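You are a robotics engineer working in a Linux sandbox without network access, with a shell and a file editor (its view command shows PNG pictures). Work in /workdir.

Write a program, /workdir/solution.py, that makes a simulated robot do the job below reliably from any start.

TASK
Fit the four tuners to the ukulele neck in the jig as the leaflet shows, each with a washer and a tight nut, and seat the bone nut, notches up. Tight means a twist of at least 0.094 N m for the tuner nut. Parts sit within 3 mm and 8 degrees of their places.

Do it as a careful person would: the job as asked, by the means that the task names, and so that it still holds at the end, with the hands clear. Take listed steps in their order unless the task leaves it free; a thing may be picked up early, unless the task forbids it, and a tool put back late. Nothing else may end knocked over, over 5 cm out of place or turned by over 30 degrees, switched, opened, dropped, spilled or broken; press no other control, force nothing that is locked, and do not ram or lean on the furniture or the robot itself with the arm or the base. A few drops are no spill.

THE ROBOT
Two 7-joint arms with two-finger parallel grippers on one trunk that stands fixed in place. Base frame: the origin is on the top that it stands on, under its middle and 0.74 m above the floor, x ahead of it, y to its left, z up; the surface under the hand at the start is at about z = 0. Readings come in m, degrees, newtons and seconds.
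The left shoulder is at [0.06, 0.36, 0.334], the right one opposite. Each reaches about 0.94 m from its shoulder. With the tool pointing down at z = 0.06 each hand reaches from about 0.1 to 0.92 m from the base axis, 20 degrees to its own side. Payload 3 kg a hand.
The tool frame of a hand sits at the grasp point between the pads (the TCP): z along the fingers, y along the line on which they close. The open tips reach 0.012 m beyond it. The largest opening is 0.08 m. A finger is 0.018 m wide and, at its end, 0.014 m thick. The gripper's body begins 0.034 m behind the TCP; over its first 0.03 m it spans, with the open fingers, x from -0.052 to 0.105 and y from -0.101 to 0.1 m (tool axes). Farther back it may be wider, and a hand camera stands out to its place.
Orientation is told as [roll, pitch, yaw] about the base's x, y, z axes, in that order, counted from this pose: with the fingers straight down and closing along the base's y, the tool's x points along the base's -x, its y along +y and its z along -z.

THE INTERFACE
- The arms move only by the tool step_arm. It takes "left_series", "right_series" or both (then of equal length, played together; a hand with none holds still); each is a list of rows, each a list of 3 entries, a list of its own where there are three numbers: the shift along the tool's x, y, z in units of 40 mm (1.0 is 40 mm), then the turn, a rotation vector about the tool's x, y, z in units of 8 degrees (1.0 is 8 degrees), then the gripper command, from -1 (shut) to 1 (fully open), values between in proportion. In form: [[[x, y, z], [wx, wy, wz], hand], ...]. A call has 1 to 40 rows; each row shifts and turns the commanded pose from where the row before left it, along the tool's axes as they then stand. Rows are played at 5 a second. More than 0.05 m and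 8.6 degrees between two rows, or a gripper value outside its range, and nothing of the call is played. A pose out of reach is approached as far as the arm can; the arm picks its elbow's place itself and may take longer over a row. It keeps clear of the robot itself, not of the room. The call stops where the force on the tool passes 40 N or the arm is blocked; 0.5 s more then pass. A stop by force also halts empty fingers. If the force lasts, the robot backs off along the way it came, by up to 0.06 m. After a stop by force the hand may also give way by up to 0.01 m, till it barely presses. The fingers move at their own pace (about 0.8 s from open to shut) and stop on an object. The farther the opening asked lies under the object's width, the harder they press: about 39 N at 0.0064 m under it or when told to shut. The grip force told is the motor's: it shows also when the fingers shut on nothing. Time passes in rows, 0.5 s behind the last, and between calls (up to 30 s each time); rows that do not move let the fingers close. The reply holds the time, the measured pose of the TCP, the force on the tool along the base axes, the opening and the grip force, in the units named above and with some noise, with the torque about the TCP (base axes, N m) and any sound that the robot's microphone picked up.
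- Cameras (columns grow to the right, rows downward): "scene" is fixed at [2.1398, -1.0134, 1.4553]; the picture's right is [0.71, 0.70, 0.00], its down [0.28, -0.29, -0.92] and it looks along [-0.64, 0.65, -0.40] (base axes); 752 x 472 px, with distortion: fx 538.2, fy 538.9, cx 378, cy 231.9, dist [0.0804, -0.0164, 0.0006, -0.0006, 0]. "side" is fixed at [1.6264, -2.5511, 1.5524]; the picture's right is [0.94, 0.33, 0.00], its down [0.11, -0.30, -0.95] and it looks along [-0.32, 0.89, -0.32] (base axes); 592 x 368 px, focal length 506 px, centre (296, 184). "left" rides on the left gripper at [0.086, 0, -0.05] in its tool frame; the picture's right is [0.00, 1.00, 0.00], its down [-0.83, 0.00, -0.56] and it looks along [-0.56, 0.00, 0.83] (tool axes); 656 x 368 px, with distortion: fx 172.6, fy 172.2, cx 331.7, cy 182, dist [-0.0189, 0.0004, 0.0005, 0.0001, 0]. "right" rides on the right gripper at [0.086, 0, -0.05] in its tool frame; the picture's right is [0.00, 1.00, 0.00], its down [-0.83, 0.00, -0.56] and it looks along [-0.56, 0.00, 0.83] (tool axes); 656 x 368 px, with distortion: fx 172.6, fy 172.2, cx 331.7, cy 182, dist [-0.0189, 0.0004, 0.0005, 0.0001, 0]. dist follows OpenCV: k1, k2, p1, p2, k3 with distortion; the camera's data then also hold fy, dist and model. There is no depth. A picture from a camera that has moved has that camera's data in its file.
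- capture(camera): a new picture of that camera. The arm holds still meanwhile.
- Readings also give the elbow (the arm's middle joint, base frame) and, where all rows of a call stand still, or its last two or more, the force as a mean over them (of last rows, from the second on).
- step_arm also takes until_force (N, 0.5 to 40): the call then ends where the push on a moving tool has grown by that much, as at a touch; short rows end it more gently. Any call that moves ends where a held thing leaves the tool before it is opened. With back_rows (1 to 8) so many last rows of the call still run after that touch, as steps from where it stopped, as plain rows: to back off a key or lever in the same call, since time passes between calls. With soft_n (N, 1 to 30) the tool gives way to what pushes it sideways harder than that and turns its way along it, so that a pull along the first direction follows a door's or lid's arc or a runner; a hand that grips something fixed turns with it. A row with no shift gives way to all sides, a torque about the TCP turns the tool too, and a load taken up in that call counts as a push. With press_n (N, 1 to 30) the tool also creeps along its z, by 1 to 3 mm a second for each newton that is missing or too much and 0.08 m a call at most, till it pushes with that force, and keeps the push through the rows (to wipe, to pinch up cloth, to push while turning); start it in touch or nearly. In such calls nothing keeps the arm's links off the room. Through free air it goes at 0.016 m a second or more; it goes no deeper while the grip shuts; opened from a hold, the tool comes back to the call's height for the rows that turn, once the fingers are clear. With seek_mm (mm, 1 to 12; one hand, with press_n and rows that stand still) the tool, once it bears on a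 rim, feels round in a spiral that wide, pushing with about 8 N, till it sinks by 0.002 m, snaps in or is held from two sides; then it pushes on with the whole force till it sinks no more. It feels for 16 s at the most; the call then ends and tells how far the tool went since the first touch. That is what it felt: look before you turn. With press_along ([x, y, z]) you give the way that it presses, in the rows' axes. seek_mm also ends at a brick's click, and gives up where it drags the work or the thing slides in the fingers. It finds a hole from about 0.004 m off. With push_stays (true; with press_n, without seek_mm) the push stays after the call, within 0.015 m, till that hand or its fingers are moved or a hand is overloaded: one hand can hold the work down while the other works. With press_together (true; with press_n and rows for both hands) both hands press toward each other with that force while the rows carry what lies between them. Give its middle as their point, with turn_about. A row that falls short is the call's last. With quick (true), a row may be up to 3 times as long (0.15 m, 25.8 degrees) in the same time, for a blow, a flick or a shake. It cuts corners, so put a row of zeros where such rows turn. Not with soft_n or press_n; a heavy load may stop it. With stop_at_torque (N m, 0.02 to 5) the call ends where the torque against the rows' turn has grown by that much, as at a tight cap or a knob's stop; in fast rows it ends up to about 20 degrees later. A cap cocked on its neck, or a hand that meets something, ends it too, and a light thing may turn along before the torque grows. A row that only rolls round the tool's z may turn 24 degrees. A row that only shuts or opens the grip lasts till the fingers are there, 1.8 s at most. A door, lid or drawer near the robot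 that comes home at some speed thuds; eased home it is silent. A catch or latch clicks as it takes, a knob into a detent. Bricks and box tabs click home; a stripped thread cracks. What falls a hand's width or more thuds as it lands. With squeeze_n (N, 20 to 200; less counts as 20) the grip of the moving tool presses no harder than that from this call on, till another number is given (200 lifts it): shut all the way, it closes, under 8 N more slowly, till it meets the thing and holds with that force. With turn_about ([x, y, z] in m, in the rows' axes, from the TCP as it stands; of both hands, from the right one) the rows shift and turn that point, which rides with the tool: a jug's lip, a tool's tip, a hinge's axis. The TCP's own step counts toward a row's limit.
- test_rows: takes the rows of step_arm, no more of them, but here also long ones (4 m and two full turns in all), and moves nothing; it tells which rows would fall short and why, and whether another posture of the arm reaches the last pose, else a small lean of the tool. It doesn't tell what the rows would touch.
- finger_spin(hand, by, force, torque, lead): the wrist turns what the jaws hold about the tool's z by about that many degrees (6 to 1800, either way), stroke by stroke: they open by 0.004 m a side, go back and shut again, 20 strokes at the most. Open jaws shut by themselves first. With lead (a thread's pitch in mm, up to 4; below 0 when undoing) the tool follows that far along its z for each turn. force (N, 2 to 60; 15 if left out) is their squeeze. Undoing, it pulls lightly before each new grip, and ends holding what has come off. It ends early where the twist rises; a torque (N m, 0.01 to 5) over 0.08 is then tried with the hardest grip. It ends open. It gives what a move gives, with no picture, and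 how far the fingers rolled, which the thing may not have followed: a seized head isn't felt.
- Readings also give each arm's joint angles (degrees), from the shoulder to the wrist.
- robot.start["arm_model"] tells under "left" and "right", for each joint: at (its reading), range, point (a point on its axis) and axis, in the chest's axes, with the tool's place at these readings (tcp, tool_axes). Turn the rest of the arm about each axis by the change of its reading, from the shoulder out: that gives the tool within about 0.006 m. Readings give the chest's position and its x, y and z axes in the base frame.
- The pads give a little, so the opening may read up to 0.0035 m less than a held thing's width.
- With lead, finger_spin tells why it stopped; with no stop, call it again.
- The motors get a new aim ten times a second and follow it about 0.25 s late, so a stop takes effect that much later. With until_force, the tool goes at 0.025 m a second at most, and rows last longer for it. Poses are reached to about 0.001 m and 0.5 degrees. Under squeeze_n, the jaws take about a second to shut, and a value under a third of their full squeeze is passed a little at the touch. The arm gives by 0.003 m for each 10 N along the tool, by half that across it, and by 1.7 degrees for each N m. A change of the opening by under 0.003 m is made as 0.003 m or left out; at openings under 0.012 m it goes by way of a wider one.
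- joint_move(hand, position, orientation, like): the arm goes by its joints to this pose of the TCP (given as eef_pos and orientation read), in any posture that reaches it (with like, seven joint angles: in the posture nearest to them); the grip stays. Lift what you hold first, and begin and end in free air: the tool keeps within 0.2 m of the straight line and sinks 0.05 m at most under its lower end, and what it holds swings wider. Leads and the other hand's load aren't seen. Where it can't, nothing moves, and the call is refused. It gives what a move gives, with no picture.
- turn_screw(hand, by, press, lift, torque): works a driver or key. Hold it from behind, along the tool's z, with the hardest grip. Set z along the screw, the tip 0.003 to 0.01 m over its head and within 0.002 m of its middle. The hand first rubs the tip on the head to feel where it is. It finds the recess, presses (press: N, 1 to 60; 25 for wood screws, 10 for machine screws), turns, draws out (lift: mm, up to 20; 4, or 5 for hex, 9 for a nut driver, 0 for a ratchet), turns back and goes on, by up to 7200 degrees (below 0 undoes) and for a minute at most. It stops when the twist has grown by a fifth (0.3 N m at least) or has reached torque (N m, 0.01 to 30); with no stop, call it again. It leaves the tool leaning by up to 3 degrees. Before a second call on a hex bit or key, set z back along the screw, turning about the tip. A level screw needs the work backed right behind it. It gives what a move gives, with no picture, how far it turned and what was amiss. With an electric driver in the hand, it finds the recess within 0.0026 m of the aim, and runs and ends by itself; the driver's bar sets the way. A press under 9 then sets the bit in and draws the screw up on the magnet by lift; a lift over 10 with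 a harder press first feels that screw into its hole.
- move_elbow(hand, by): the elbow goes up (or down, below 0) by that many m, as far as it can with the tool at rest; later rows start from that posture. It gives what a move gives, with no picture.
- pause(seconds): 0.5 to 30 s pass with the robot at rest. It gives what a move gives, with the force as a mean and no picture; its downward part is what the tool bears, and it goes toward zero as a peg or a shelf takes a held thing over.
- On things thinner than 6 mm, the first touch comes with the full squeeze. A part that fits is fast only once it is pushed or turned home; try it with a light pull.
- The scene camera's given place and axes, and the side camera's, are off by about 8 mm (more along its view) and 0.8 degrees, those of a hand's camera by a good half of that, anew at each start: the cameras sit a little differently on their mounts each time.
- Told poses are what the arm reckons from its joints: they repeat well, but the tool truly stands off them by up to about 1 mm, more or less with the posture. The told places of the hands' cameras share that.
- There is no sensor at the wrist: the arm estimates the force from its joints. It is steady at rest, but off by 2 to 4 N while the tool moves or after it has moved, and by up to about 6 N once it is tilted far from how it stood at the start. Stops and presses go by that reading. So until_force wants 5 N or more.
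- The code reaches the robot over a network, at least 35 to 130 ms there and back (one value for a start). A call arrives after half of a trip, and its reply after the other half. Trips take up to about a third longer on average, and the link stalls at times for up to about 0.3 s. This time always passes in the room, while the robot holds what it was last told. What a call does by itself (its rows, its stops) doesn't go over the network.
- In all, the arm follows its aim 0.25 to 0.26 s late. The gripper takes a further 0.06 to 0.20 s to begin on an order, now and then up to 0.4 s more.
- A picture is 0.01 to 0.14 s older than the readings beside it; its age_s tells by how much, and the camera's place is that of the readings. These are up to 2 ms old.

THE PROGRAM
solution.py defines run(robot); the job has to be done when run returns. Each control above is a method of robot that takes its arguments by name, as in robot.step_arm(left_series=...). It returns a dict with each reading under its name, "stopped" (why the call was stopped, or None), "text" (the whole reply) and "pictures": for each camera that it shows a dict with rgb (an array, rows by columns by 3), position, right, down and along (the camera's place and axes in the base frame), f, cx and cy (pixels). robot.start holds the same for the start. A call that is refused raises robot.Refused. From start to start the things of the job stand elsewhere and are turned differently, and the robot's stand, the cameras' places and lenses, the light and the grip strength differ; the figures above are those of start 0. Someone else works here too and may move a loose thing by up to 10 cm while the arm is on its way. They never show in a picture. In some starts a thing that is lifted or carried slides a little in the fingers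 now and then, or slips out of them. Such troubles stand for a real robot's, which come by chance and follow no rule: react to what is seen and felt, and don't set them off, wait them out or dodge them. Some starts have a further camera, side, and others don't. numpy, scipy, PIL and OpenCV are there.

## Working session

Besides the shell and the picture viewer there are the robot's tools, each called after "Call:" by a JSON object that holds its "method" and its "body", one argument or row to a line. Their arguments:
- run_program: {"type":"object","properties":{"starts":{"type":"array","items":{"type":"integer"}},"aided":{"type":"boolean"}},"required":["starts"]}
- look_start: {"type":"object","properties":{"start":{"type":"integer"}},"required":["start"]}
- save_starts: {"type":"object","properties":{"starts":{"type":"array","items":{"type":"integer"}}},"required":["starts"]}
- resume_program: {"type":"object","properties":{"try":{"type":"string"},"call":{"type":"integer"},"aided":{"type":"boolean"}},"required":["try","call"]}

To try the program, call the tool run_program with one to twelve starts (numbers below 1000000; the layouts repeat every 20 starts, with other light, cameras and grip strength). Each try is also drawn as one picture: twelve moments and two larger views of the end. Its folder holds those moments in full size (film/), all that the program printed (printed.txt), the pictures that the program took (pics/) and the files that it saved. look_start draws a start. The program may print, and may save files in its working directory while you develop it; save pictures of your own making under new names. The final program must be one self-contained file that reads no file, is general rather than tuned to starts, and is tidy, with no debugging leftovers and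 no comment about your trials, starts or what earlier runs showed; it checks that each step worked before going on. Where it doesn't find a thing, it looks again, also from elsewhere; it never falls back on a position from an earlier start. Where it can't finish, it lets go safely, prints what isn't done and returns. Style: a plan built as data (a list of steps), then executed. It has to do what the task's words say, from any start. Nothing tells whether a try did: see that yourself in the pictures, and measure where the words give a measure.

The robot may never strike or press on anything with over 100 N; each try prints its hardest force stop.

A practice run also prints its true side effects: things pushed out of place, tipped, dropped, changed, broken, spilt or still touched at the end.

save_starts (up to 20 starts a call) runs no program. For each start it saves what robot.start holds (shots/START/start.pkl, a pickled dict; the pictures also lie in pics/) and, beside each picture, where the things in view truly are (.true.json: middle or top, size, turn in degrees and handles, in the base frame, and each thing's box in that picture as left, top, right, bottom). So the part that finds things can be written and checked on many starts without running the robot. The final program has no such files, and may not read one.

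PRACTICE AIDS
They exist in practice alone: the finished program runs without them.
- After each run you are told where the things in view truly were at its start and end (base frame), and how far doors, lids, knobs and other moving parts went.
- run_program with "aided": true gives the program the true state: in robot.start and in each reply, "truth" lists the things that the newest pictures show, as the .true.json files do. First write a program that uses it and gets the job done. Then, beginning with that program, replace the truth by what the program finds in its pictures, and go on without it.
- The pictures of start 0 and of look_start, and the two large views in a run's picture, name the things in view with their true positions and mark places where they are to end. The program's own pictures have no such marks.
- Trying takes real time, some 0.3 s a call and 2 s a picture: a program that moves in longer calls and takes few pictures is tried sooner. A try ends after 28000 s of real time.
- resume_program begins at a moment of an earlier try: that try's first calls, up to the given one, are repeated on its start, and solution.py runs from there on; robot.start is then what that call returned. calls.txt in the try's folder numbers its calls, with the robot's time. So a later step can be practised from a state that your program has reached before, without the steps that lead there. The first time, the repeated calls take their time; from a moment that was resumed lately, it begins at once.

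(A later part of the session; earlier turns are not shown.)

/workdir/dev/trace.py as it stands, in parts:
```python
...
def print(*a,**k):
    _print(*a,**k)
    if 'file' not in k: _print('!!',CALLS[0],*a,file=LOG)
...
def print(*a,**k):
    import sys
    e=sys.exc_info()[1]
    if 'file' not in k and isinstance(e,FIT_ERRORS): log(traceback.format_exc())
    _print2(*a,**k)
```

Call:
{"method": "run_program", "body": {
  "starts": [300,301,302,303,304,305,306,307,308,309,310,311],
  "aided": false
}}

```text
start 300: the program ran to its end; ended at 1508 s after 753 calls; force stops 0; side effects: none; picture: runs/048_start300/film.png
truly, at the start (base frame, m): ukulele tuner middle [0.54, -0.286, 0.032], turned -97.0 degrees; ukulele tuner middle [0.374, -0.408, 0.027], turned 167.0 degrees; ukulele tuner middle [0.327, -0.306, 0.032], turned 10.0 degrees; ukulele tuner middle [0.532, -0.384, 0.032], turned -155.0 degrees; ukulele neck middle [0.54, -0.038, 0.038], turned 90.0 degrees; brass tuner washer middle [0.375, 0.218, 0.019], turned 90.0 degrees; brass tuner washer middle [0.375, 0.264, 0.019], turned 90.0 degrees; white bone nut middle [0.462, 0.306, 0.015], turned 114.0 degrees; tuner nut middle [0.39, 0.262, 0.013], turned -144.0 degrees; tuner nut middle [0.449, 0.212, 0.013], turned 171.0 degrees; tuner nut middle [0.587, 0.224, 0.013], turned 150.0 degrees; tuner nut middle [0.574, 0.317, 0.013], turned 43.0 degrees
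truly, at the end (base frame, m): ukulele tuner middle [0.408, -0.166, 0.069], turned 87.0 degrees; ukulele tuner middle [0.408, -0.212, 0.069], turned 88.0 degrees; ukulele tuner middle [0.343, -0.211, 0.069], turned 88.0 degrees; ukulele tuner middle [0.343, -0.165, 0.069], turned 88.0 degrees; ukulele neck middle [0.376, -0.038, 0.05], turned 90.0 degrees; brass tuner washer middle [0.394, -0.167, 0.073], turned 56.0 degrees; brass tuner washer middle [0.356, -0.167, 0.073], turned 26.0 degrees; brass tuner washer middle [0.357, -0.213, 0.073], turned 63.0 degrees; brass tuner washer middle [0.394, -0.213, 0.073], turned 62.0 degrees; white bone nut middle [0.376, -0.128, 0.078], turned -90.0 degrees; tuner nut middle [0.394, -0.167, 0.077], turned 154.0 degrees; tuner nut middle [0.356, -0.213, 0.077], turned 126.0 degrees; tuner nut middle [0.356, -0.167, 0.077], turned 64.0 degrees; tuner nut middle [0.394, -0.213, 0.077], turned -26.0 degrees
truly, parts that move: brown carton left bottom flap turns from 90 (shut) to 0 (open) degrees: -1.1 at the start, -1.1 to -1.1 on the way, -1.1 at the end; brown carton right bottom flap turns from 90 (shut) to 0 (open) degrees: 1 at the start, 1 to 1 on the way, 1 at the end
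The tuners, washers, nuts and the bone nut are fitted.

start 301: the program ran to its end; ended at 1559 s after 803 calls; force stops 0; side effects: none; picture: runs/048_start301/film.png
truly, at the start (base frame, m): ukulele tuner middle [0.474, -0.295, 0.022], turned 32.0 degrees; ukulele tuner middle [0.562, -0.237, 0.032], turned 65.0 degrees; ukulele tuner middle [0.499, -0.192, 0.032], turned -84.0 degrees; ukulele tuner middle [0.33, -0.15, 0.032], turned 108.0 degrees; ukulele neck middle [0.61, 0.012, 0.035], turned -96.0 degrees; brass tuner washer middle [0.425, 0.368, 0.019], turned 90.0 degrees; brass tuner washer middle [0.425, 0.414, 0.019], turned 90.0 degrees; brass tuner washer middle [0.379, 0.368, 0.019], turned 90.0 degrees; brass tuner washer middle [0.379, 0.414, 0.019], turned 90.0 degrees; white bone nut middle [0.541, 0.465, 0.015], turned 145.0 degrees; tuner nut middle [0.557, 0.425, 0.013], turned 172.0 degrees; tuner nut middle [0.577, 0.501, 0.003], turned 18.0 degrees; tuner nut middle [0.447, 0.432, 0.013], turned -110.0 degrees; tuner nut middle [0.637, 0.447, 0.013], turned 27.0 degrees; ukulele board middle [0.495, 0.11, 0.024], turned 90.0 degrees; maple neck jig middle [0.425, 0.11, 0.033], turned 90.0 degrees
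truly, at the end (base frame, m): ukulele tuner middle [0.459, -0.061, 0.069], turned 88.0 degrees; ukulele tuner middle [0.458, -0.015, 0.069], turned 89.0 degrees; ukulele tuner middle [0.394, -0.014, 0.069], turned 89.0 degrees; ukulele tuner middle [0.394, -0.06, 0.069], turned 88.0 degrees; ukulele neck middle [0.427, 0.113, 0.05], turned 90.0 degrees; brass tuner washer middle [0.408, -0.016, 0.073], turned 81.0 degrees; brass tuner washer middle [0.407, -0.062, 0.073], turned 102.0 degrees; brass tuner washer middle [0.445, -0.016, 0.073], turned 99.0 degrees; brass tuner washer middle [0.445, -0.062, 0.073], turned 47.0 degrees; white bone nut middle [0.427, 0.023, 0.078], turned 90.0 degrees; tuner nut middle [0.445, -0.016, 0.077], turned 31.0 degrees; tuner nut middle [0.446, -0.062, 0.077], turned -88.0 degrees; tuner nut middle [0.408, -0.062, 0.077], turned 92.0 degrees; tuner nut middle [0.407, -0.016, 0.077], turned -27.0 degrees
truly, parts that move: brown carton left bottom flap turns from 90 (shut) to 0 (open) degrees: -1.1 at the start, -1.1 to -1.1 on the way, -1.1 at the end; brown carton right bottom flap turns from 90 (shut) to 0 (open) degrees: 1 at the start, 1 to 1 on the way, 1 at the end
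screw on and tighten nut 3: the part has moved
The tuners, washers, nuts and the bone nut are fitted.

start 302: the program ran to its end; ended at 602 s after 320 calls; force stops 0; side effects: none; picture: runs/048_start302/film.png
truly, at the start (base frame, m): ukulele tuner middle [0.312, -0.352, 0.025], turned -72.0 degrees; ukulele tuner middle [0.315, -0.267, 0.026], turned -58.0 degrees; ukulele tuner middle [0.488, -0.266, 0.032], turned -85.0 degrees; ukulele tuner middle [0.493, -0.391, 0.011], turned -35.0 degrees; ukulele neck middle [0.59, 0.012, 0.038], turned 90.0 degrees; brass tuner washer middle [0.425, 0.268, 0.019], turned 90.0 degrees; brass tuner washer middle [0.425, 0.314, 0.019], turned 90.0 degrees; brass tuner washer middle [0.379, 0.268, 0.019], turned 90.0 degrees; brass tuner washer middle [0.379, 0.314, 0.019], turned 90.0 degrees; white bone nut middle [0.606, 0.26, 0.015], turned -130.0 degrees; tuner nut middle [0.438, 0.333, 0.013], turned 110.0 degrees; tuner nut middle [0.615, 0.366, 0.013], turned -132.0 degrees; tuner nut middle [0.411, 0.402, 0.003], turned 47.0 degrees; maple neck jig middle [0.425, 0.01, 0.033], turned 90.0 degrees; ukulele board middle [0.495, 0.01, 0.024], turned 90.0 degrees
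truly, at the end (base frame, m): ukulele tuner middle [0.312, -0.352, 0.025], turned -72.0 degrees; ukulele tuner middle [0.315, -0.267, 0.026], turned -58.0 degrees; ukulele tuner middle [0.488, -0.266, 0.032], turned -85.0 degrees; ukulele tuner middle [0.493, -0.391, 0.011], turned -35.0 degrees; ukulele neck middle [0.59, 0.012, 0.038], turned 90.0 degrees; white bone nut middle [0.606, 0.26, 0.015], turned -130.0 degrees
calibrate the left camera: the left camera's pictures do not agree on the jig
calibrate the left camera: the left camera's pictures do not agree on the jig
calibrate the left camera: the left camera's pictures do not agree on the jig
calibrate the left camera: the left camera's pictures do not agree on the jig
calibrate the left camera: the left camera's pictures do not agree on the jig
calibrate the left camera: the left camera's pictures do not agree on the jig
calibrate the left camera: the left camera's pictures do not agree on the jig
calibrate the left camera: the left camera's pictures do not agree on the jig
calibrate the left camera: the left camera's pictures do not agree on the jig
calibrate the left camera: the left camera's pictures do not agree on the jig
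Not done: calibrate the left camera; find the small parts; calibrate the right camera; find the tuners; put in tuner 1; put in tuner 2; put in tuner 3; put in tuner 4; make room for the neck; lower the neck over the posts; put on washer 1; put on washer 2; put on washer 3; put on washer 4; screw on and tighten nut 1; screw on and tighten nut 2; screw on and tighten nut 3; screw on and tighten nut 4; seat the bone nut

start 303: the program ran to its end; ended at 1686 s after 871 calls; force stops 1, the hardest at 40 N; side effects: none; picture: runs/048_start303/film.png
truly, at the start (base frame, m): ukulele tuner middle [0.583, -0.31, 0.032], turned -36.0 degrees; ukulele tuner middle [0.327, -0.39, 0.027], turned 42.0 degrees; ukulele tuner middle [0.509, -0.365, 0.032], turned 82.0 degrees; ukulele tuner middle [0.453, -0.375, 0.032], turned 174.0 degrees; ukulele neck middle [0.59, -0.038, 0.038], turned 90.0 degrees; brass tuner washer middle [0.425, 0.218, 0.019], turned 90.0 degrees; brass tuner washer middle [0.425, 0.264, 0.019], turned 90.0 degrees; brass tuner washer middle [0.379, 0.218, 0.019], turned 90.0 degrees; brass tuner washer middle [0.379, 0.264, 0.019], turned 90.0 degrees; white bone nut middle [0.486, 0.326, 0.005], turned 90.0 degrees; tuner nut middle [0.615, 0.221, 0.013], turned 11.0 degrees; tuner nut middle [0.339, 0.326, 0.008], turned -177.0 degrees; tuner nut middle [0.619, 0.258, 0.013], turned 58.0 degrees; ukulele board middle [0.495, -0.04, 0.024], turned 90.0 degrees; maple neck jig middle [0.425, -0.04, 0.033], turned 90.0 degrees; ukulele leaflet middle [0.213, -0.048, 0.133], turned 91.0 degrees
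truly, at the end (base frame, m): ukulele tuner middle [0.459, -0.166, 0.069], turned 88.0 degrees; ukulele tuner middle [0.459, -0.212, 0.069], turned 88.0 degrees; ukulele tuner middle [0.394, -0.211, 0.069], turned 88.0 degrees; ukulele tuner middle [0.394, -0.165, 0.069], turned 87.0 degrees; ukulele neck middle [0.428, -0.038, 0.05], turned 90.0 degrees; brass tuner washer middle [0.408, -0.167, 0.073], turned 64.0 degrees; brass tuner washer middle [0.408, -0.213, 0.073], turned 41.0 degrees; brass tuner washer middle [0.446, -0.167, 0.073], turned 9.0 degrees; brass tuner washer middle [0.445, -0.213, 0.073], turned 61.0 degrees; white bone nut middle [0.428, -0.128, 0.078], turned -90.0 degrees; tuner nut middle [0.445, -0.167, 0.077], turned 34.0 degrees; tuner nut middle [0.446, -0.213, 0.077], turned -28.0 degrees; tuner nut middle [0.408, -0.167, 0.077], turned 63.0 degrees; tuner nut middle [0.408, -0.213, 0.077], turned 35.0 degrees
truly, parts that move: brown carton right bottom flap turns from 90 (shut) to 0 (open) degrees: 1 at the start, 1 to 1 on the way, 1 at the end
screw on and tighten nut 4: the jaws did not close on the part
The tuners, washers, nuts and the bone nut are fitted.

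start 304: the program ran to its end; ended at 1706 s after 891 calls; force stops 0; side effects: none; picture: runs/048_start304/film.png
truly, at the start (base frame, m): ukulele tuner middle [0.29, -0.362, 0.032], turned 158.0 degrees; ukulele tuner middle [0.441, -0.446, 0.022], turned 108.0 degrees; ukulele tuner middle [0.382, -0.333, 0.032], turned 141.0 degrees; ukulele tuner middle [0.38, -0.423, 0.025], turned 153.0 degrees; ukulele neck middle [0.514, -0.081, 0.038], turned 83.0 degrees; brass tuner washer middle [0.375, 0.218, 0.019], turned 90.0 degrees; brass tuner washer middle [0.375, 0.264, 0.019], turned 90.0 degrees; brass tuner washer middle [0.329, 0.218, 0.019], turned 90.0 degrees; brass tuner washer middle [0.329, 0.264, 0.019], turned 90.0 degrees; white bone nut middle [0.455, 0.324, 0.013], turned -150.0 degrees; tuner nut middle [0.332, 0.286, 0.013], turned -129.0 degrees; tuner nut middle [0.341, 0.234, 0.013], turned 116.0 degrees; tuner nut middle [0.492, 0.236, 0.013], turned -26.0 degrees; maple neck jig middle [0.375, -0.04, 0.033], turned 90.0 degrees; ukulele board middle [0.445, -0.04, 0.024], turned 90.0 degrees
truly, at the end (base frame, m): ukulele tuner middle [0.408, -0.166, 0.069], turned 88.0 degrees; ukulele tuner middle [0.408, -0.212, 0.069], turned 88.0 degrees; ukulele tuner middle [0.344, -0.165, 0.069], turned 88.0 degrees; ukulele tuner middle [0.344, -0.211, 0.069], turned 88.0 degrees; ukulele neck middle [0.377, -0.038, 0.05], turned 90.0 degrees; brass tuner washer middle [0.395, -0.167, 0.073], turned 62.0 degrees; brass tuner washer middle [0.357, -0.213, 0.073], turned 55.0 degrees; brass tuner washer middle [0.357, -0.167, 0.073], turned -66.0 degrees; brass tuner washer middle [0.395, -0.213, 0.073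], turned 80.0 degrees; white bone nut middle [0.378, -0.128, 0.078], turned 90.0 degrees; tuner nut middle [0.395, -0.213, 0.077], turned -149.0 degrees; tuner nut middle [0.357, -0.213, 0.077], turned -58.0 degrees; tuner nut middle [0.395, -0.167, 0.077], turned 30.0 degrees; tuner nut middle [0.357, -0.167, 0.077], turned -119.0 degrees
truly, parts that move: brown carton left bottom flap turns from 90 (shut) to 0 (open) degrees: -1.1 at the start, -1.1 to -1.1 on the way, -1.1 at the end; brown carton right bottom flap turns from 90 (shut) to 0 (open) degrees: 1 at the start, 1 to 1 on the way, 1 at the end; brown carton front bottom flap turns from 90 (shut) to 0 (open) degrees: 0.2 at the start, 0.2 to 0.2 on the way, 0.2 at the end
put in tuner 3: the right arm was stopped on its way
put on washer 3: the left arm was stopped on its way
screw on and tighten nut 2: the left arm was stopped on its way
The tuners, washers, nuts and the bone nut are fitted.

start 305: the program ran to its end; ended at 1578 s after 801 calls; force stops 0; side effects: none; picture: runs/048_start305/film.png
truly, at the start (base frame, m): ukulele tuner middle [0.528, -0.471, 0.026], turned -40.0 degrees; ukulele tuner middle [0.325, -0.391, 0.028], turned 128.0 degrees; ukulele tuner middle [0.396, -0.479, 0.022], turned 64.0 degrees; ukulele tuner middle [0.578, -0.387, 0.032], turned -71.0 degrees; ukulele neck middle [0.632, -0.074, 0.023], turned 96.0 degrees; brass tuner washer middle [0.425, 0.168, 0.019], turned 90.0 degrees; brass tuner washer middle [0.425, 0.214, 0.019], turned 90.0 degrees; brass tuner washer middle [0.379, 0.168, 0.019], turned 90.0 degrees; brass tuner washer middle [0.379, 0.214, 0.019], turned 90.0 degrees; white bone nut middle [0.412, 0.305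, 0.005], turned -135.0 degrees; tuner nut middle [0.483, 0.162, 0.013], turned 154.0 degrees; tuner nut middle [0.45, 0.255, 0.013], turned -135.0 degrees; tuner nut middle [0.529, 0.262, 0.013], turned -48.0 degrees; tuner nut middle [0.314, 0.214, 0.003], turned 2.0 degrees; maple neck jig middle [0.425, -0.09, 0.033], turned 90.0 degrees; ukulele board middle [0.495, -0.09, 0.024], turned 90.0 degrees
truly, at the end (base frame, m): ukulele tuner middle [0.457, -0.216, 0.069], turned 87.0 degrees; ukulele tuner middle [0.457, -0.262, 0.069], turned 87.0 degrees; ukulele tuner middle [0.392, -0.261, 0.069], turned 88.0 degrees; ukulele tuner middle [0.392, -0.215, 0.069], turned 88.0 degrees; ukulele neck middle [0.426, -0.088, 0.05], turned 90.0 degrees; brass tuner washer middle [0.405, -0.217, 0.073], turned 51.0 degrees; brass tuner washer middle [0.406, -0.263, 0.073], turned 36.0 degrees; brass tuner washer middle [0.444, -0.217, 0.073], turned 120.0 degrees; brass tuner washer middle [0.443, -0.263, 0.073], turned 67.0 degrees; white bone nut middle [0.426, -0.179, 0.078], turned 90.0 degrees; tuner nut middle [0.406, -0.263, 0.077], turned 2.0 degrees; tuner nut middle [0.443, -0.263, 0.077], turned 90.0 degrees; tuner nut middle [0.405, -0.217, 0.077], turned -88.0 degrees; tuner nut middle [0.444, -0.217, 0.077], turned 29.0 degrees
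truly, parts that move: brown carton left bottom flap turns from 90 (shut) to 0 (open) degrees: -1.1 at the start, -1.1 to -1.1 on the way, -1.1 at the end; brown carton right bottom flap turns from 90 (shut) to 0 (open) degrees: 1 at the start, 1 to 1 on the way, 1 at the end
screw on and tighten nut 1: the left arm was stopped on its way
The tuners, washers, nuts and the bone nut are fitted.

start 306: the program ran to its end; ended at 1631 s after 852 calls; force stops 0; side effects: none; picture: runs/048_start306/film.png
truly, at the start (base frame, m): ukulele tuner middle [0.558, -0.226, 0.032], turned 129.0 degrees; ukulele tuner middle [0.47, -0.203, 0.032], turned -107.0 degrees; ukulele tuner middle [0.477, -0.344, 0.022], turned -162.0 degrees; ukulele tuner middle [0.329, -0.285, 0.032], turned 58.0 degrees; ukulele neck middle [0.54, 0.062, 0.038], turned 90.0 degrees; brass tuner washer middle [0.375, 0.318, 0.019], turned 90.0 degrees; brass tuner washer middle [0.375, 0.364, 0.019], turned 90.0 degrees; brass tuner washer middle [0.329, 0.318, 0.019], turned 90.0 degrees; brass tuner washer middle [0.329, 0.364, 0.019], turned 90.0 degrees; white bone nut middle [0.492, 0.386, 0.015], turned 23.0 degrees; tuner nut middle [0.554, 0.318, 0.013], turned 57.0 degrees; tuner nut middle [0.602, 0.45, 0.003], turned -179.0 degrees; tuner nut middle [0.337, 0.455, 0.003], turned 89.0 degrees; tuner nut middle [0.369, 0.455, 0.003], turned -3.0 degrees; ukulele board middle [0.445, 0.06, 0.024], turned 90.0 degrees; maple neck jig middle [0.375, 0.06, 0.033], turned 90.0 degrees
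truly, at the end (base frame, m): ukulele tuner middle [0.409, -0.113, 0.069], turned 88.0 degrees; ukulele tuner middle [0.408, -0.066, 0.069], turned 90.0 degrees; ukulele tuner middle [0.344, -0.112, 0.069], turned 89.0 degrees; ukulele tuner middle [0.344, -0.066, 0.069], turned 88.0 degrees; ukulele neck middle [0.377, 0.061, 0.05], turned 90.0 degrees; brass tuner washer middle [0.395, -0.068, 0.073], turned 74.0 degrees; brass tuner washer middle [0.395, -0.114, 0.073], turned 30.0 degrees; brass tuner washer middle [0.357, -0.114, 0.073], turned 83.0 degrees; brass tuner washer middle [0.357, -0.068, 0.073], turned 31.0 degrees; white bone nut middle [0.376, -0.029, 0.078], turned -90.0 degrees; tuner nut middle [0.395, -0.068, 0.077], turned -25.0 degrees; tuner nut middle [0.357, -0.068, 0.077], turned 151.0 degrees; tuner nut middle [0.357, -0.114, 0.077], turned -27.0 degrees; tuner nut middle [0.395, -0.114, 0.077], turned -87.0 degrees
truly, parts that move: brown carton left bottom flap turns from 90 (shut) to 0 (open) degrees: -1.1 at the start, -1.1 to -1.1 on the way, -1.1 at the end; brown carton right bottom flap turns from 90 (shut) to 0 (open) degrees: 1 at the start, 1 to 1 on the way, 1 at the end
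put in tuner 4: the part has moved
put on washer 2: the jaws met something on their way down
put on washer 4: the jaws met something on their way down
put on washer 4: the jaws met something on their way down
The tuners, washers, nuts and the bone nut are fitted.

start 307: the program ran to its end; ended at 1658 s after 918 calls; force stops 0; side effects: none; picture: runs/048_start307/film.png
truly, at the start (base frame, m): ukulele tuner middle [0.567, -0.347, 0.032], turned 8.0 degrees; ukulele tuner middle [0.332, -0.34, 0.032], turned -81.0 degrees; ukulele tuner middle [0.428, -0.367, 0.026], turned 140.0 degrees; ukulele tuner middle [0.352, -0.239, 0.032], turned 42.0 degrees; ukulele neck middle [0.608, 0.048, 0.023], turned 108.0 degrees; brass tuner washer middle [0.425, 0.268, 0.019], turned 90.0 degrees; brass tuner washer middle [0.425, 0.314, 0.019], turned 90.0 degrees; tuner nut middle [0.406, 0.354, 0.013], turned -65.0 degrees; tuner nut middle [0.505, 0.342, 0.013], turned -178.0 degrees; ukulele board middle [0.495, 0.01, 0.024], turned 90.0 degrees; maple neck jig middle [0.425, 0.01, 0.033], turned 90.0 degrees
truly, at the end (base frame, m): ukulele tuner middle [0.459, -0.116, 0.069], turned 88.0 degrees; ukulele tuner middle [0.459, -0.162, 0.069], turned 88.0 degrees; ukulele tuner middle [0.394, -0.161, 0.069], turned 88.0 degrees; ukulele tuner middle [0.394, -0.115, 0.069], turned 88.0 degrees; ukulele neck middle [0.427, 0.012, 0.05], turned 90.0 degrees; brass tuner washer middle [0.408, -0.117, 0.073], turned 157.0 degrees; brass tuner washer middle [0.408, -0.164, 0.073], turned 32.0 degrees; brass tuner washer middle [0.446, -0.117, 0.073], turned 95.0 degrees; brass tuner washer middle [0.446, -0.163, 0.073], turned 29.0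 degrees; white bone nut middle [0.428, -0.078, 0.078], turned -90.0 degrees; tuner nut middle [0.446, -0.163, 0.077], turned -148.0 degrees; tuner nut middle [0.407, -0.117, 0.077], turned -28.0 degrees; tuner nut middle [0.445, -0.117, 0.077], turned 29.0 degrees; tuner nut middle [0.408, -0.163, 0.077], turned 0.0 degrees
truly, parts that move: brown carton left bottom flap turns from 90 (shut) to 0 (open) degrees: -1.1 at the start, -1.1 to -1.1 on the way, -1.1 at the end; brown carton right bottom flap turns from 90 (shut) to 0 (open) degrees: 1 at the start, 1 to 1 on the way, 1 at the end; brown carton front bottom flap turns from 90 (shut) to 0 (open) degrees: 0.2 at the start, 0.2 to 0.2 on the way, 0.2 at the end
put on washer 4: the left arm was stopped on its way
screw on and tighten nut 2: the left arm was stopped on its way
screw on and tighten nut 3: the left arm was stopped on its way
The tuners, washers, nuts and the bone nut are fitted.

start 308: the program ran to its end; ended at 1742 s after 870 calls; force stops 0; side effects: none; picture: runs/048_start308/film.png
truly, at the start (base frame, m): ukulele tuner middle [0.243, -0.321, 0.012], turned -129.0 degrees; ukulele tuner middle [0.404, -0.294, 0.032], turned 75.0 degrees; ukulele tuner middle [0.51, -0.319, 0.032], turned -32.0 degrees; ukulele tuner middle [0.402, -0.426, 0.022], turned -51.0 degrees; ukulele neck middle [0.54, -0.038, 0.038], turned 90.0 degrees; brass tuner washer middle [0.375, 0.218, 0.019], turned 90.0 degrees; brass tuner washer middle [0.375, 0.264, 0.019], turned 90.0 degrees; brass tuner washer middle [0.329, 0.218, 0.019], turned 90.0 degrees; brass tuner washer middle [0.329, 0.264, 0.019], turned 90.0 degrees; white bone nut middle [0.301, 0.335, 0.01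], turned -23.0 degrees; tuner nut middle [0.447, 0.249, 0.013], turned -174.0 degrees; tuner nut middle [0.517, 0.272, 0.013], turned 179.0 degrees; tuner nut middle [0.583, 0.319, 0.013], turned 40.0 degrees; tuner nut middle [0.314, 0.244, 0.013], turned -18.0 degrees; ukulele board middle [0.445, -0.04, 0.024], turned 90.0 degrees; maple neck jig middle [0.375, -0.04, 0.033], turned 90.0 degrees
truly, at the end (base frame, m): ukulele tuner middle [0.407, -0.211, 0.069], turned 87.0 degrees; ukulele tuner middle [0.406, -0.165, 0.069], turned 89.0 degrees; ukulele tuner middle [0.342, -0.164, 0.069], turned 88.0 degrees; ukulele tuner middle [0.342, -0.21, 0.069], turned 87.0 degrees; ukulele neck middle [0.376, -0.036, 0.05], turned 89.0 degrees; brass tuner washer middle [0.356, -0.166, 0.073], turned 81.0 degrees; brass tuner washer middle [0.355, -0.212, 0.073], turned 37.0 degrees; brass tuner washer middle [0.393, -0.166, 0.073], turned 19.0 degrees; brass tuner washer middle [0.393, -0.212, 0.073], turned 67.0 degrees; white bone nut middle [0.375, -0.127, 0.078], turned 89.0 degrees; tuner nut middle [0.355, -0.212, 0.077], turned 121.0 degrees; tuner nut middle [0.355, -0.166, 0.077], turned 61.0 degrees; tuner nut middle [0.393, -0.166, 0.077], turned -27.0 degrees; tuner nut middle [0.393, -0.213, 0.077], turned -26.0 degrees
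truly, parts that move: brown carton left bottom flap turns from 90 (shut) to 0 (open) degrees: -1.1 at the start, -1.1 to -1.1 on the way, -1.1 at the end; brown carton right bottom flap turns from 90 (shut) to 0 (open) degrees: 1 at the start, 1 to 1 on the way, 1 at the end
put on washer 4: no free way for the left arm
The tuners, washers, nuts and the bone nut are fitted.

start 309: the program ran to its end; ended at 1501 s after 746 calls; force stops 0; side effects: none; picture: runs/048_start309/film.png
truly, at the start (base frame, m): ukulele tuner middle [0.603, -0.347, 0.032], turned 127.0 degrees; ukulele tuner middle [0.497, -0.443, 0.012], turned -59.0 degrees; ukulele tuner middle [0.375, -0.45, 0.022], turned -86.0 degrees; ukulele tuner middle [0.5, -0.28, 0.032], turned 79.0 degrees; ukulele neck middle [0.59, -0.038, 0.038], turned 90.0 degrees; brass tuner washer middle [0.425, 0.218, 0.019], turned 90.0 degrees; brass tuner washer middle [0.425, 0.264, 0.019], turned 90.0 degrees; brass tuner washer middle [0.379, 0.218, 0.019], turned 90.0 degrees; brass tuner washer middle [0.379, 0.264, 0.019], turned 90.0 degrees; white bone nut middle [0.608, 0.204, 0.015], turned 167.0 degrees; tuner nut middle [0.413, 0.271, 0.013], turned 148.0 degrees; tuner nut middle [0.464, 0.302, 0.013], turned 50.0 degrees; tuner nut middle [0.631, 0.312, 0.013], turned -111.0 degrees; tuner nut middle [0.382, 0.353, 0.003], turned 38.0 degrees; maple neck jig middle [0.425, -0.04, 0.033], turned 90.0 degrees; ukulele board middle [0.495, -0.04, 0.024], turned 90.0 degrees
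truly, at the end (base frame, m): ukulele tuner middle [0.458, -0.166, 0.069], turned 88.0 degrees; ukulele tuner middle [0.458, -0.212, 0.069], turned 88.0 degrees; ukulele tuner middle [0.393, -0.211, 0.069], turned 88.0 degrees; ukulele tuner middle [0.393, -0.165, 0.069], turned 88.0 degrees; ukulele neck middle [0.426, -0.038, 0.05], turned 90.0 degrees; brass tuner washer middle [0.407, -0.213, 0.073], turned 65.0 degrees; brass tuner washer middle [0.444, -0.213, 0.073], turned 30.0 degrees; brass tuner washer middle [0.444, -0.167, 0.073], turned 82.0 degrees; brass tuner washer middle [0.407, -0.167, 0.073], turned 28.0 degrees; white bone nut middle [0.426, -0.129, 0.078], turned 90.0 degrees; tuner nut middle [0.445, -0.213, 0.077], turned 89.0 degrees; tuner nut middle [0.407, -0.213, 0.077], turned -28.0 degrees; tuner nut middle [0.406, -0.167, 0.077], turned 152.0 degrees; tuner nut middle [0.444, -0.167, 0.077], turned -29.0 degrees
truly, parts that move: brown carton right bottom flap turns from 90 (shut) to 0 (open) degrees: 1 at the start, 1 to 1 on the way, 1 at the end; brown carton left bottom flap turns from 90 (shut) to 0 (open) degrees: -1.1 at the start, -1.1 to -1.1 on the way, -1.1 at the end
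The tuners, washers, nuts and the bone nut are fitted.

start 310: the program ran to its end; ended at 1778 s after 960 calls; force stops 2, the hardest at 40 N; side effects: none; picture: runs/048_start310/film.png
truly, at the start (base frame, m): ukulele tuner middle [0.277, -0.334, 0.027], turned 43.0 degrees; ukulele tuner middle [0.491, -0.286, 0.032], turned -22.0 degrees; ukulele tuner middle [0.502, -0.374, 0.032], turned -102.0 degrees; ukulele tuner middle [0.367, -0.347, 0.032], turned 9.0 degrees; ukulele neck middle [0.54, -0.038, 0.038], turned 90.0 degrees; brass tuner washer middle [0.375, 0.218, 0.019], turned 90.0 degrees; brass tuner washer middle [0.375, 0.264, 0.019], turned 90.0 degrees; white bone nut middle [0.507, 0.354, 0.005], turned -49.0 degrees; tuner nut middle [0.375, 0.237, 0.013], turned 125.0 degrees; tuner nut middle [0.444, 0.335, 0.003], turned -96.0 degrees; tuner nut middle [0.513, 0.235, 0.013], turned 174.0 degrees; ukulele board middle [0.445, -0.04, 0.024], turned 90.0 degrees; maple neck jig middle [0.375, -0.04, 0.033], turned 90.0 degrees
truly, at the end (base frame, m): ukulele tuner middle [0.408, -0.212, 0.069], turned 88.0 degrees; ukulele tuner middle [0.408, -0.166, 0.069], turned 87.0 degrees; ukulele tuner middle [0.343, -0.165, 0.069], turned 88.0 degrees; ukulele tuner middle [0.343, -0.211, 0.069], turned 89.0 degrees; ukulele neck middle [0.377, -0.038, 0.05], turned 90.0 degrees; brass tuner washer middle [0.357, -0.167, 0.073], turned -55.0 degrees; brass tuner washer middle [0.395, -0.213, 0.073], turned 54.0 degrees; brass tuner washer middle [0.356, -0.213, 0.073], turned -8.0 degrees; brass tuner washer middle [0.394, -0.167, 0.073], turned 96.0 degrees; white bone nut middle [0.376, -0.128, 0.078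], turned 89.0 degrees; tuner nut middle [0.395, -0.213, 0.077], turned 93.0 degrees; tuner nut middle [0.395, -0.167, 0.077], turned -149.0 degrees; tuner nut middle [0.357, -0.213, 0.077], turned 63.0 degrees; tuner nut middle [0.357, -0.167, 0.077], turned -58.0 degrees
truly, parts that move: brown carton left bottom flap turns from 90 (shut) to 0 (open) degrees: -1.1 at the start, -1.1 to -1.1 on the way, -1.1 at the end; brown carton right bottom flap turns from 90 (shut) to 0 (open) degrees: 1 at the start, 1 to 1 on the way, 1 at the end
put in tuner 2: the right arm was stopped on its way
put in tuner 4: the jaws met something on their way down
put on washer 2: the left arm was stopped on its way
put on washer 2: the jaws did not close on the part
put on washer 3: the left arm was stopped on its way
put on washer 3: the left arm was stopped on its way
The tuners, washers, nuts and the bone nut are fitted.

start 311: the program ran to its end; ended at 1725 s after 963 calls; force stops 0; side effects: none; picture: runs/048_start311/film.png
truly, at the start (base frame, m): ukulele tuner middle [0.414, -0.236, 0.032], turned 2.0 degrees; ukulele tuner middle [0.348, -0.395, 0.022], turned -51.0 degrees; ukulele tuner middle [0.46, -0.372, 0.025], turned -39.0 degrees; ukulele tuner middle [0.458, -0.299, 0.032], turned -109.0 degrees; ukulele neck middle [0.54, 0.012, 0.038], turned 90.0 degrees; brass tuner washer middle [0.375, 0.268, 0.019], turned 90.0 degrees; brass tuner washer middle [0.375, 0.314, 0.019], turned 90.0 degrees; brass tuner washer middle [0.329, 0.268, 0.019], turned 90.0 degrees; brass tuner washer middle [0.329, 0.314, 0.019], turned 90.0 degrees; white bone nut middle [0.414, 0.341, 0.015], turned 180.0 degrees; tuner nut middle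 [0.362, 0.379, 0.003], turned 146.0 degrees; tuner nut middle [0.579, 0.297, 0.013], turned 81.0 degrees; tuner nut middle [0.489, 0.376, 0.007], turned 164.0 degrees; tuner nut middle [0.587, 0.341, 0.013], turned 126.0 degrees; ukulele board middle [0.445, 0.01, 0.024], turned 90.0 degrees; maple neck jig middle [0.375, 0.01, 0.033], turned 90.0 degrees
truly, at the end (base frame, m): ukulele tuner middle [0.408, -0.116, 0.069], turned 88.0 degrees; ukulele tuner middle [0.408, -0.162, 0.069], turned 88.0 degrees; ukulele tuner middle [0.343, -0.16, 0.069], turned 88.0 degrees; ukulele tuner middle [0.343, -0.114, 0.069], turned 88.0 degrees; ukulele neck middle [0.377, 0.012, 0.05], turned 90.0 degrees; brass tuner washer middle [0.356, -0.116, 0.073], turned 76.0 degrees; brass tuner washer middle [0.394, -0.163, 0.073], turned 64.0 degrees; brass tuner washer middle [0.394, -0.117, 0.073], turned 86.0 degrees; brass tuner washer middle [0.357, -0.162, 0.073], turned 37.0 degrees; white bone nut middle [0.377, -0.078, 0.078], turned 89.0 degrees; tuner nut middle [0.395, -0.163, 0.077], turned 91.0 degrees; tuner nut middle [0.395, -0.117, 0.077], turned 92.0 degrees; tuner nut middle [0.357, -0.117, 0.077], turned 153.0 degrees; tuner nut middle [0.357, -0.163, 0.077], turned -55.0 degrees
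truly, parts that move: brown carton right bottom flap turns from 90 (shut) to 0 (open) degrees: 1 at the start, 1 to 1 on the way, 1 at the end; brown carton left bottom flap turns from 90 (shut) to 0 (open) degrees: -1.1 at the start, -1.1 to -1.1 on the way, -1.1 at the end
put on washer 2: the left arm was stopped on its way
screw on and tighten nut 1: no free way for the left arm
The tuners, washers, nuts and the bone nut are fitted.
```

```bash
cd /workdir && ls runs/048_start302/pics | head -24 && cat src/30_vision.py && cat dev/lib.py | head -60
```

```text
000_left.json
000_left.png
000_right.json
000_right.png
000_scene.json
000_scene.png
000_side.json
000_side.png
006_right.json
006_right.png
009_right.json
009_right.png
013_right.json
013_right.png
020_left.json
020_left.png
023_left.json
023_left.png
027_left.json
027_left.png
030_left.json
030_left.png
034_left.json
034_left.png
# ---------------------------------------------------------------- pictures and edge fitting

class View:
    """A picture of a hand camera."""

    def __init__(self, picture, arm):
        self.rgb = picture["rgb"]
        self.arm, self.tool = arm, arm.pose
        self.fingers = finger_shape(round(arm.opening))
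        self.focal = np.array([picture["f"], picture.get("fy", picture["f"])])
        self.middle = np.array([picture["cx"], picture["cy"]])
        self.lens = np.array(picture.get("dist", np.zeros(5)), float)

    @property
    def camera(self):
        return self.tool @ self.arm.mount

    @property
    def eye(self):
        return self.camera[:3, 3]

    @cached_property
    def shades(self):
        """Logarithmic colours, in which an edge is as strong in shadow as in light."""
        return np.log(self.rgb.astype(np.float32) + 25)

    @cached_property
    def directions(self):
        """Edge direction as a doubled-angle vector whose length saturates with contrast."""
        smooth = cv2.GaussianBlur(self.shades, (0, 0), 0.6)
        du, dv = (cv2.Sobel(smooth, -1, *order, scale=1 / 8) for order in ((1, 0), (0, 1)))
        field = np.dstack([(du * du - dv * dv).sum(2), 2 * (du * dv).sum(2)])
        return field / ((du * du + dv * dv).sum(2, keepdims=True) + 0.07 ** 2)

    @cached_property
    def open_pixels(self):
        """Where the picture shows something else than the hand itself."""
        mask = np.zeros(self.rgb.shape[:2], np.uint8)
        mask[2:int(self.middle[1] + 0.78 * self.focal[1]), 2:-2] = 1
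        for solid in self.fingers.solids:
            corners = self.project(apply(self.tool, solid.corners))
            cv2.fillConvexPoly(mask, cv2.convexHull(corners.round().astype(np.int32)), 0)
        return cv2.erode(mask, np.ones((3, 3))).astype(np.float32)

    def project(self, points):
        return self.pixels(apply(inverse(self.camera), points))

    def pixels(self, local):
        depth = np.maximum(local[..., 2], 1.0)
        u, v = local[..., 0] / depth, local[..., 1] / depth
        k1, k2, p1, p2, k3 = self.lens.tolist()
        r2 = np.minimum(u * u + v * v, 9)
        radial = 1 + r2 * (k1 + r2 * (k2 + r2 * k3))
        return self.middle + self.focal * np.stack([u * radial + 2 * p1 * u * v + p2 * (r2 + 2 * u * u),
                                                    v * radial + p1 * (r2 + 2 * v * v) + 2 * p2 * u * v], -1)

    def slopes(self, points):
        """Pixels moved per millimetre along each base axis."""
        here = self.project(points)
        return np.stack([(self.project(points + 0.1 * axis) - here) * 10 for axis in np.eye(3)], -1)

    def sample(self, image, pixels):
        pixels = pixels.astype(np.float32)
        return cv2.remap(image, pixels[..., 0], pixels[..., 1], cv2.INTER_LINEAR,
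                         borderMode=cv2.BORDER_REPLICATE)

    def pick(self, image, pixels):
        columns, rows = (np.clip(pixels[..., i] + 0.5, 0, image.shape[1 - i] - 1).astype(int) for i in (0, 1))
        return image[rows, columns]

    def shows(self, points, hidden_by=()):
        """Whether points lie in the picture and are covered by neither the hand nor other things."""
        pixels = self.project(points)
        local, eye = apply(inverse(self.tool), points), apply(inverse(self.tool), self.eye)
        seen = ((pixels > 3) & (pixels < np.array(self.rgb.shape[1::-1]) - 4)).all(1)
        seen &= local[:, 2] - eye[2] > 0.26 * np.abs(eye[0] - local[:, 0])
        seen &= ~self.fingers.hides(local, eye, 0.5)
        for thing in hidden_by:
            frame = inverse(thing.pose)
            seen &= ~thing.shape.hides(apply(frame, points), apply(frame, self.eye), -0.3)
        return seen

    def edges(self, shape, pose, hidden_by=()):
        """The shape's visible edge samples: points, pixels, normals, slopes across, weights."""
        seen = shape.in_sight(apply(inverse(pose), self.eye))
        seen = seen[self.shows(apply(pose, shape.points[seen]), hidden_by)]
        points = apply(pose, shape.points[seen])
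        slopes = self.slopes(points)
        along = np.einsum("nij,nj->ni", slopes, shape.tangents[seen] @ pose[:3, :3].T)
        normals = unit(along[:, ::-1] * (-1, 1))
        weights = shape.weights[seen] * np.minimum(1, np.linalg.norm(along, axis=1))
        return points, self.project(points), normals, np.einsum("ni,nij->nj", normals, slopes), weights

    def nearest_edges(self, pixels, normals, reach):
        """Offset along each normal to the likeliest edge, and how distinct that edge is."""
        if not len(pixels):
            return np.zeros(0), np.zeros(0)
        half = int(5 * max(1, reach)) + 1
        steps = np.arange(-half, half + 1) / 2
        lines = pixels[:, None] + steps[:, None] * normals[:, None]
        along = normals[:, None, ::-1] * (-1, 1)
        profile = sum(self.sample(self.shades, lines + k * along) for k in (-1, 0, 1)) / 3
        contrast, steps = np.linalg.norm(profile[:, 2:] - profile[:, :-2], axis=2), steps[1:-1]
        rows = np.arange(len(pixels))
        best = (contrast * np.exp(-0.5 * (steps / (1.5 * reach)) ** 2)).argmax(1)
        for _ in range(2):
            around = np.clip(best[:, None] + (-1, 0, 1), 0, len(steps) - 1)
            best = around[rows, contrast[rows[:, None], around].argmax(1)]
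        peak = contrast[rows, best]
        crest = np.maximum(contrast - 0.5 * peak[:, None], 0) * (np.abs(steps - steps[best, None]) <= 1.5)
        return crest @ steps / (crest.sum(1) + 1e-9), peak ** 2 / (peak ** 2 + 0.08 ** 2)


def doubled(normals):
    u, v = normals[..., 0], normals[..., 1]
    return np.stack([u * u - v * v, 2 * u * v], -1)


def support(shape, pose, views, hidden_by=(), across=None):
    """How much of the shape's edges (or of those across a level way) the pictures show, and how much they should."""
    total, weight = 0.0, 3.0 if across is None else 1.0
    for view in views:
        _, pixels, normals, slopes, weights = view.edges(shape, pose, hidden_by)
        if across is not None:
            weights = weights * (unit(slopes * (1, 1, 0)) @ across) ** 8
        if len(pixels):
            found = view.sample(view.directions, pixels[None])[0]
            total += (found * doubled(normals)).sum(1) @ weights
            weight += weights.sum()
    return total, weight


def match(shape, pose, views, hidden_by=()):
    """How well the pictures show the shape at this pose, from about 0 to 1."""
    return np.divide(*support(shape, pose, views, hidden_by))


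def weakest_match(shape, pose, views, hidden_by):
    """The match of the edges that run the worst shown way; a mere straight edge scores nothing."""
    return min(np.divide(*support(shape, pose, views, hidden_by, level(way))) for way in range(0, 180, 30))


def evidence(shape, pose, views, hidden_by=()):
    """A score to choose between shapes or poses that show different amounts of edge."""
    return np.dot(support(shape, pose, views, hidden_by), (1, -0.25))


def robust_step(rows, offsets, weights, reach, slack, so_far):
    """Least squares that discounts stray edges and keeps within the slack of the first guess."""
    rows, step = rows * slack, np.zeros(len(slack))
    prior = so_far / np.maximum(slack, 1e-9)
    for _ in range(5):
        trust = 4 * weights / (1 + ((offsets - rows @ step) / (0.7 * reach)) ** 2) ** 2
        step = np.linalg.solve(rows.T @ (trust[:, None] * rows) + np.eye(len(slack)),
                               rows.T @ (trust * offsets) - prior)
    return step * slack


def motion_rows(frame, points, slopes):
    """Pixels moved by shifts along and turns about a frame's axes."""
    local = slopes @ frame[:3, :3]
    return np.c_[local, np.radians(np.cross(apply(inverse(frame), points), local))]


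def small_motion(step):
    return shift(*step[:3]) @ turn(step[3:])


COARSE, FINE = (4, 3, 2, 1.5, 1, 1, 0.7, 0.7), (1.5, 1, 1, 0.7, 0.7)
FREE, FLAT = (2, 2, 2, 5, 5, 5), (2, 2, 0, 0, 0, 5)


def fit(shape, pose, views, slack=FREE, reaches=FINE, hidden_by=(), frame=None):
    """Refine a pose; slack is its doubt along and about a frame, by default upright at its centre."""
    slack, so_far = np.array(slack, float), np.zeros(6)
    frame = inverse(pose) @ (shift(*apply(pose, shape.centre)) if frame is None else frame)
    for reach in reaches:
        terms = []
        for view in views:
            points, pixels, normals, slopes, weights = view.edges(shape, pose, hidden_by)
            offsets, distinct = view.nearest_edges(pixels, normals, reach)
            terms.append((motion_rows(pose @ frame, points, slopes), offsets, weights * distinct))
        step = robust_step(*map(np.concatenate, zip(*terms)), reach, slack, so_far)
        pose, so_far = pose @ frame @ small_motion(step) @ inverse(frame), so_far + step
    return pose


def fit_mount(arm, shape, pose, views, reaches, hidden_by=()):
    """Refine the camera's place on the hand together with a shape's place on the bench."""
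    slack, so_far = np.array([5, 5, 8, 0.6, 0.6, 0.6, 8, 8, 0, 0, 0, 2]), np.zeros(12)
    for reach in reaches:
        terms = []
        for view in views:
            points, pixels, normals, slopes, weights = view.edges(shape, pose, hidden_by)
            offsets, distinct = view.nearest_edges(pixels, normals, reach)
            rows = np.c_[-motion_rows(view.camera, points, slopes), motion_rows(pose, points, slopes)]
            terms.append((rows, offsets, weights * distinct))
        step = robust_step(*map(np.concatenate, zip(*terms)), reach, slack, so_far)
        arm.mount = arm.mount @ small_motion(step[:6])
        pose, so_far = pose @ small_motion(step[6:]), so_far + step
    return pose


def rough_match(shape, poses, views, blur, thin):
    """The match of many poses at once, on blurred edges and with every thin-th sample."""
    chosen = np.random.default_rng(0).permutation(len(shape.points))[::thin]
    points, tangents, weights = shape.points[chosen], shape.tangents[chosen], shape.weights[chosen]
    total, weight = np.zeros(len(poses)), np.full(len(poses), 3.0)
    for view in views:
        field = cv2.GaussianBlur(view.directions * view.open_pixels[..., None], (0, 0), blur)
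        for part in np.array_split(np.arange(len(poses)), len(poses) * len(chosen) // 300000 + 1):
            local = (inverse(view.camera) @ poses[part])[:, :3].astype(np.float32)
            eyes = -np.einsum("nji,nj->ni", local[..., :3], local[..., 3])
            front_a, front_b = (eyes @ face[chosen].T > (points * face[chosen]).sum(1)
                                for face in (shape.face_a, shape.face_b))
            pose, sample = np.nonzero(np.where(shape.outline_only[chosen], front_a ^ front_b, front_a | front_b))
            place = (local @ np.c_[points, np.ones(len(points))].T.astype(np.float32))[pose, :, sample]
            way = (local[..., :3] @ tangents.T.astype(np.float32))[pose, :, sample]
            along = way[:, :2] - place[:, :2] * way[:, 2:] / np.maximum(place[:, 2:], 1)
            length = np.linalg.norm(along, axis=1) + 1e-9
            pixels = view.pixels(place)
            counts = weights[sample] * np.minimum(length, 1) * view.pick(view.open_pixels, pixels)
            agree = -(view.pick(field, pixels) * doubled(along / length[:, None])).sum(1)
            total[part] += np.bincount(pose, agree * counts, len(part))
            weight[part] += np.bincount(pose, counts, len(part))
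    return total / np.maximum(weight, 0.6 * weight.max())


def search(shape, poses, views, blur=1.5, thin=3, count=1, apart=6.0):
    """The best matching of many poses, each unlike the better ones."""
    found, scores = [], rough_match(shape, poses, views, blur, thin)
    order = np.argsort(-scores)[:3000]
    tips = np.einsum("nij,kj->nki", poses[order, :3, :3], shape.centre + np.diag(shape.half))
    tips += poses[order, None, :3, 3]
    while len(order) and len(found) < count:
        found.append(poses[order[0]])
        unlike = np.linalg.norm(tips - tips[0], axis=2).max(1) > apart
        order, tips = order[unlike], tips[unlike]
    return found


def scattered(poses, centre, count, shifts, swing):
    """The poses and random neighbours of them, shifted along and turned about their own axes."""
    chance = np.random.default_rng(count)
    poses = np.repeat(poses, count, 0)
    motions = np.tile(np.eye(4), (len(poses), 1, 1))
    motions[:, :3, :3] = Rotation.from_rotvec(chance.normal(0, swing, (len(poses), 3)), degrees=True).as_matrix()
    motions[:, :3, 3] = centre - motions[:, :3, :3] @ centre + chance.normal(0, shifts, (len(poses), 3))
    motions[::count] = np.eye(4)
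    return poses @ motions


def steps(reach, step):
    return np.arange(-(reach // step), reach // step + 1) * step


def grid(xs, ys, zs=(0,)):
    return np.stack(np.meshgrid(xs, ys, zs, indexing="ij"), -1)


def spread(turns, places, anchor=(0, 0, 0)):
    """Every turn combined with every place of the anchor."""
    places = np.reshape(places, (-1, 3))
    poses = np.repeat(np.asarray(turns) @ shift(*-np.asarray(anchor, float)), len(places), 0)
    poses[:, :3, 3] += np.tile(places, (len(turns), 1))
    return poses


import glob,json
for f in sorted(glob.glob('/workdir/src/*.py'))+['/workdir/dev/dbg.py']: exec(compile(open(f).read(),f,'exec'))
def pic(f,opening=80,mount=None):
    j=json.load(open(f+'.json')); j['rgb']=cv2.imread(f+'.png')[:,:,::-1].copy(); a=FakeArm(); a.opening=opening
    C=shift(*np.array(j['position'])*1000); C[:3,:3]=Rotation.from_matrix(np.stack([j['right'],j['down'],j['along']],1)).as_matrix()
    M=shift(86,0,-50); M[:3,:3]=Rotation.from_matrix(np.array([[0,1,0],[-.827,0,-.5625],[-.5625,0,.827]]).T).as_matrix()
    a.pose=C@inverse(M); a.mount=M if mount is None else mount; return View(j,a)
def ortho(v,x0,x1,y0,y1,z,k=4,grid=10):
    xs=np.arange(x0,x1,1/k); ys=np.arange(y1,y0,-1/k); P=np.dstack([*np.meshgrid(xs,ys),np.full((len(ys),len(xs)),z)])
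    im=v.sample(v.rgb,v.project(P)).copy()
    for x in range(int(np.ceil(x0/grid))*grid,int(x1),grid):
        for y in range(int(np.ceil(y0/grid))*grid,int(y1),grid): cv2.circle(im,(int((x-x0)*k),int((y1-y)*k)),2 if x%50==0 and y%50==0 else 1,(255,0,255) if x%50==0 and y%50==0 else (255,255,0),-1)
    return im
import time
def D(s,n): return loadk(f'/workdir/data/{s}/{n}.pkl')
def TR(s,name): return [t for t in pickle.load(open(f'/workdir/data/{s}/truth.pkl','rb')) if name in t['name']]
def cen(t): return np.array(t['centre'])*1000
def draw(v,items,k=1):
    im=cv2.resize(v.rgb,None,fx=k,fy=k)
    for n,it in enumerate(items):
        for q in (v.edges(*it)[1]+.5)*k-.5: cv2.circle(im,tuple(np.round(q*16).astype(int)),10,[(255,0,255),(0,255,255),(255,255,0),(0,0,255)][n%4],-1,cv2.LINE_AA,4)
    return im
def pmap(f,xs):
    import multiprocessing as mp
    cv2.setNumThreads(0)
    with mp.get_context('fork').Pool(2) as p: return p.map(f,list(xs),1)
def BIG(s):
    b=pickle.load(open('/workdir/data/big.pkl','rb'))[s]
    return b,[Thing(JIG,b['jig']),Thing(NECK,b['neck']),Thing(LEAFLET,b['leaflet']),Thing(MAT,b['mat'])]
```

```bash
cd /workdir && rm -f v/a.png && python3 - <<'E'
import cv2,glob,numpy as np
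f=sorted(glob.glob('runs/048_start302/pics/*.png'))
f=[x for x in f if 'scene' not in x and 'side' not in x][2:10]
print(f)
I=[cv2.imread(x) for x in f]
cv2.imwrite('v/a.png',np.vstack([np.hstack(I[i:i+2]) for i in range(0,8,2)]))
E
```

```text
['runs/048_start302/pics/006_right.png', 'runs/048_start302/pics/009_right.png', 'runs/048_start302/pics/013_right.png', 'runs/048_start302/pics/020_left.png', 'runs/048_start302/pics/023_left.png', 'runs/048_start302/pics/027_left.png', 'runs/048_start302/pics/030_left.png', 'runs/048_start302/pics/034_left.png']
```

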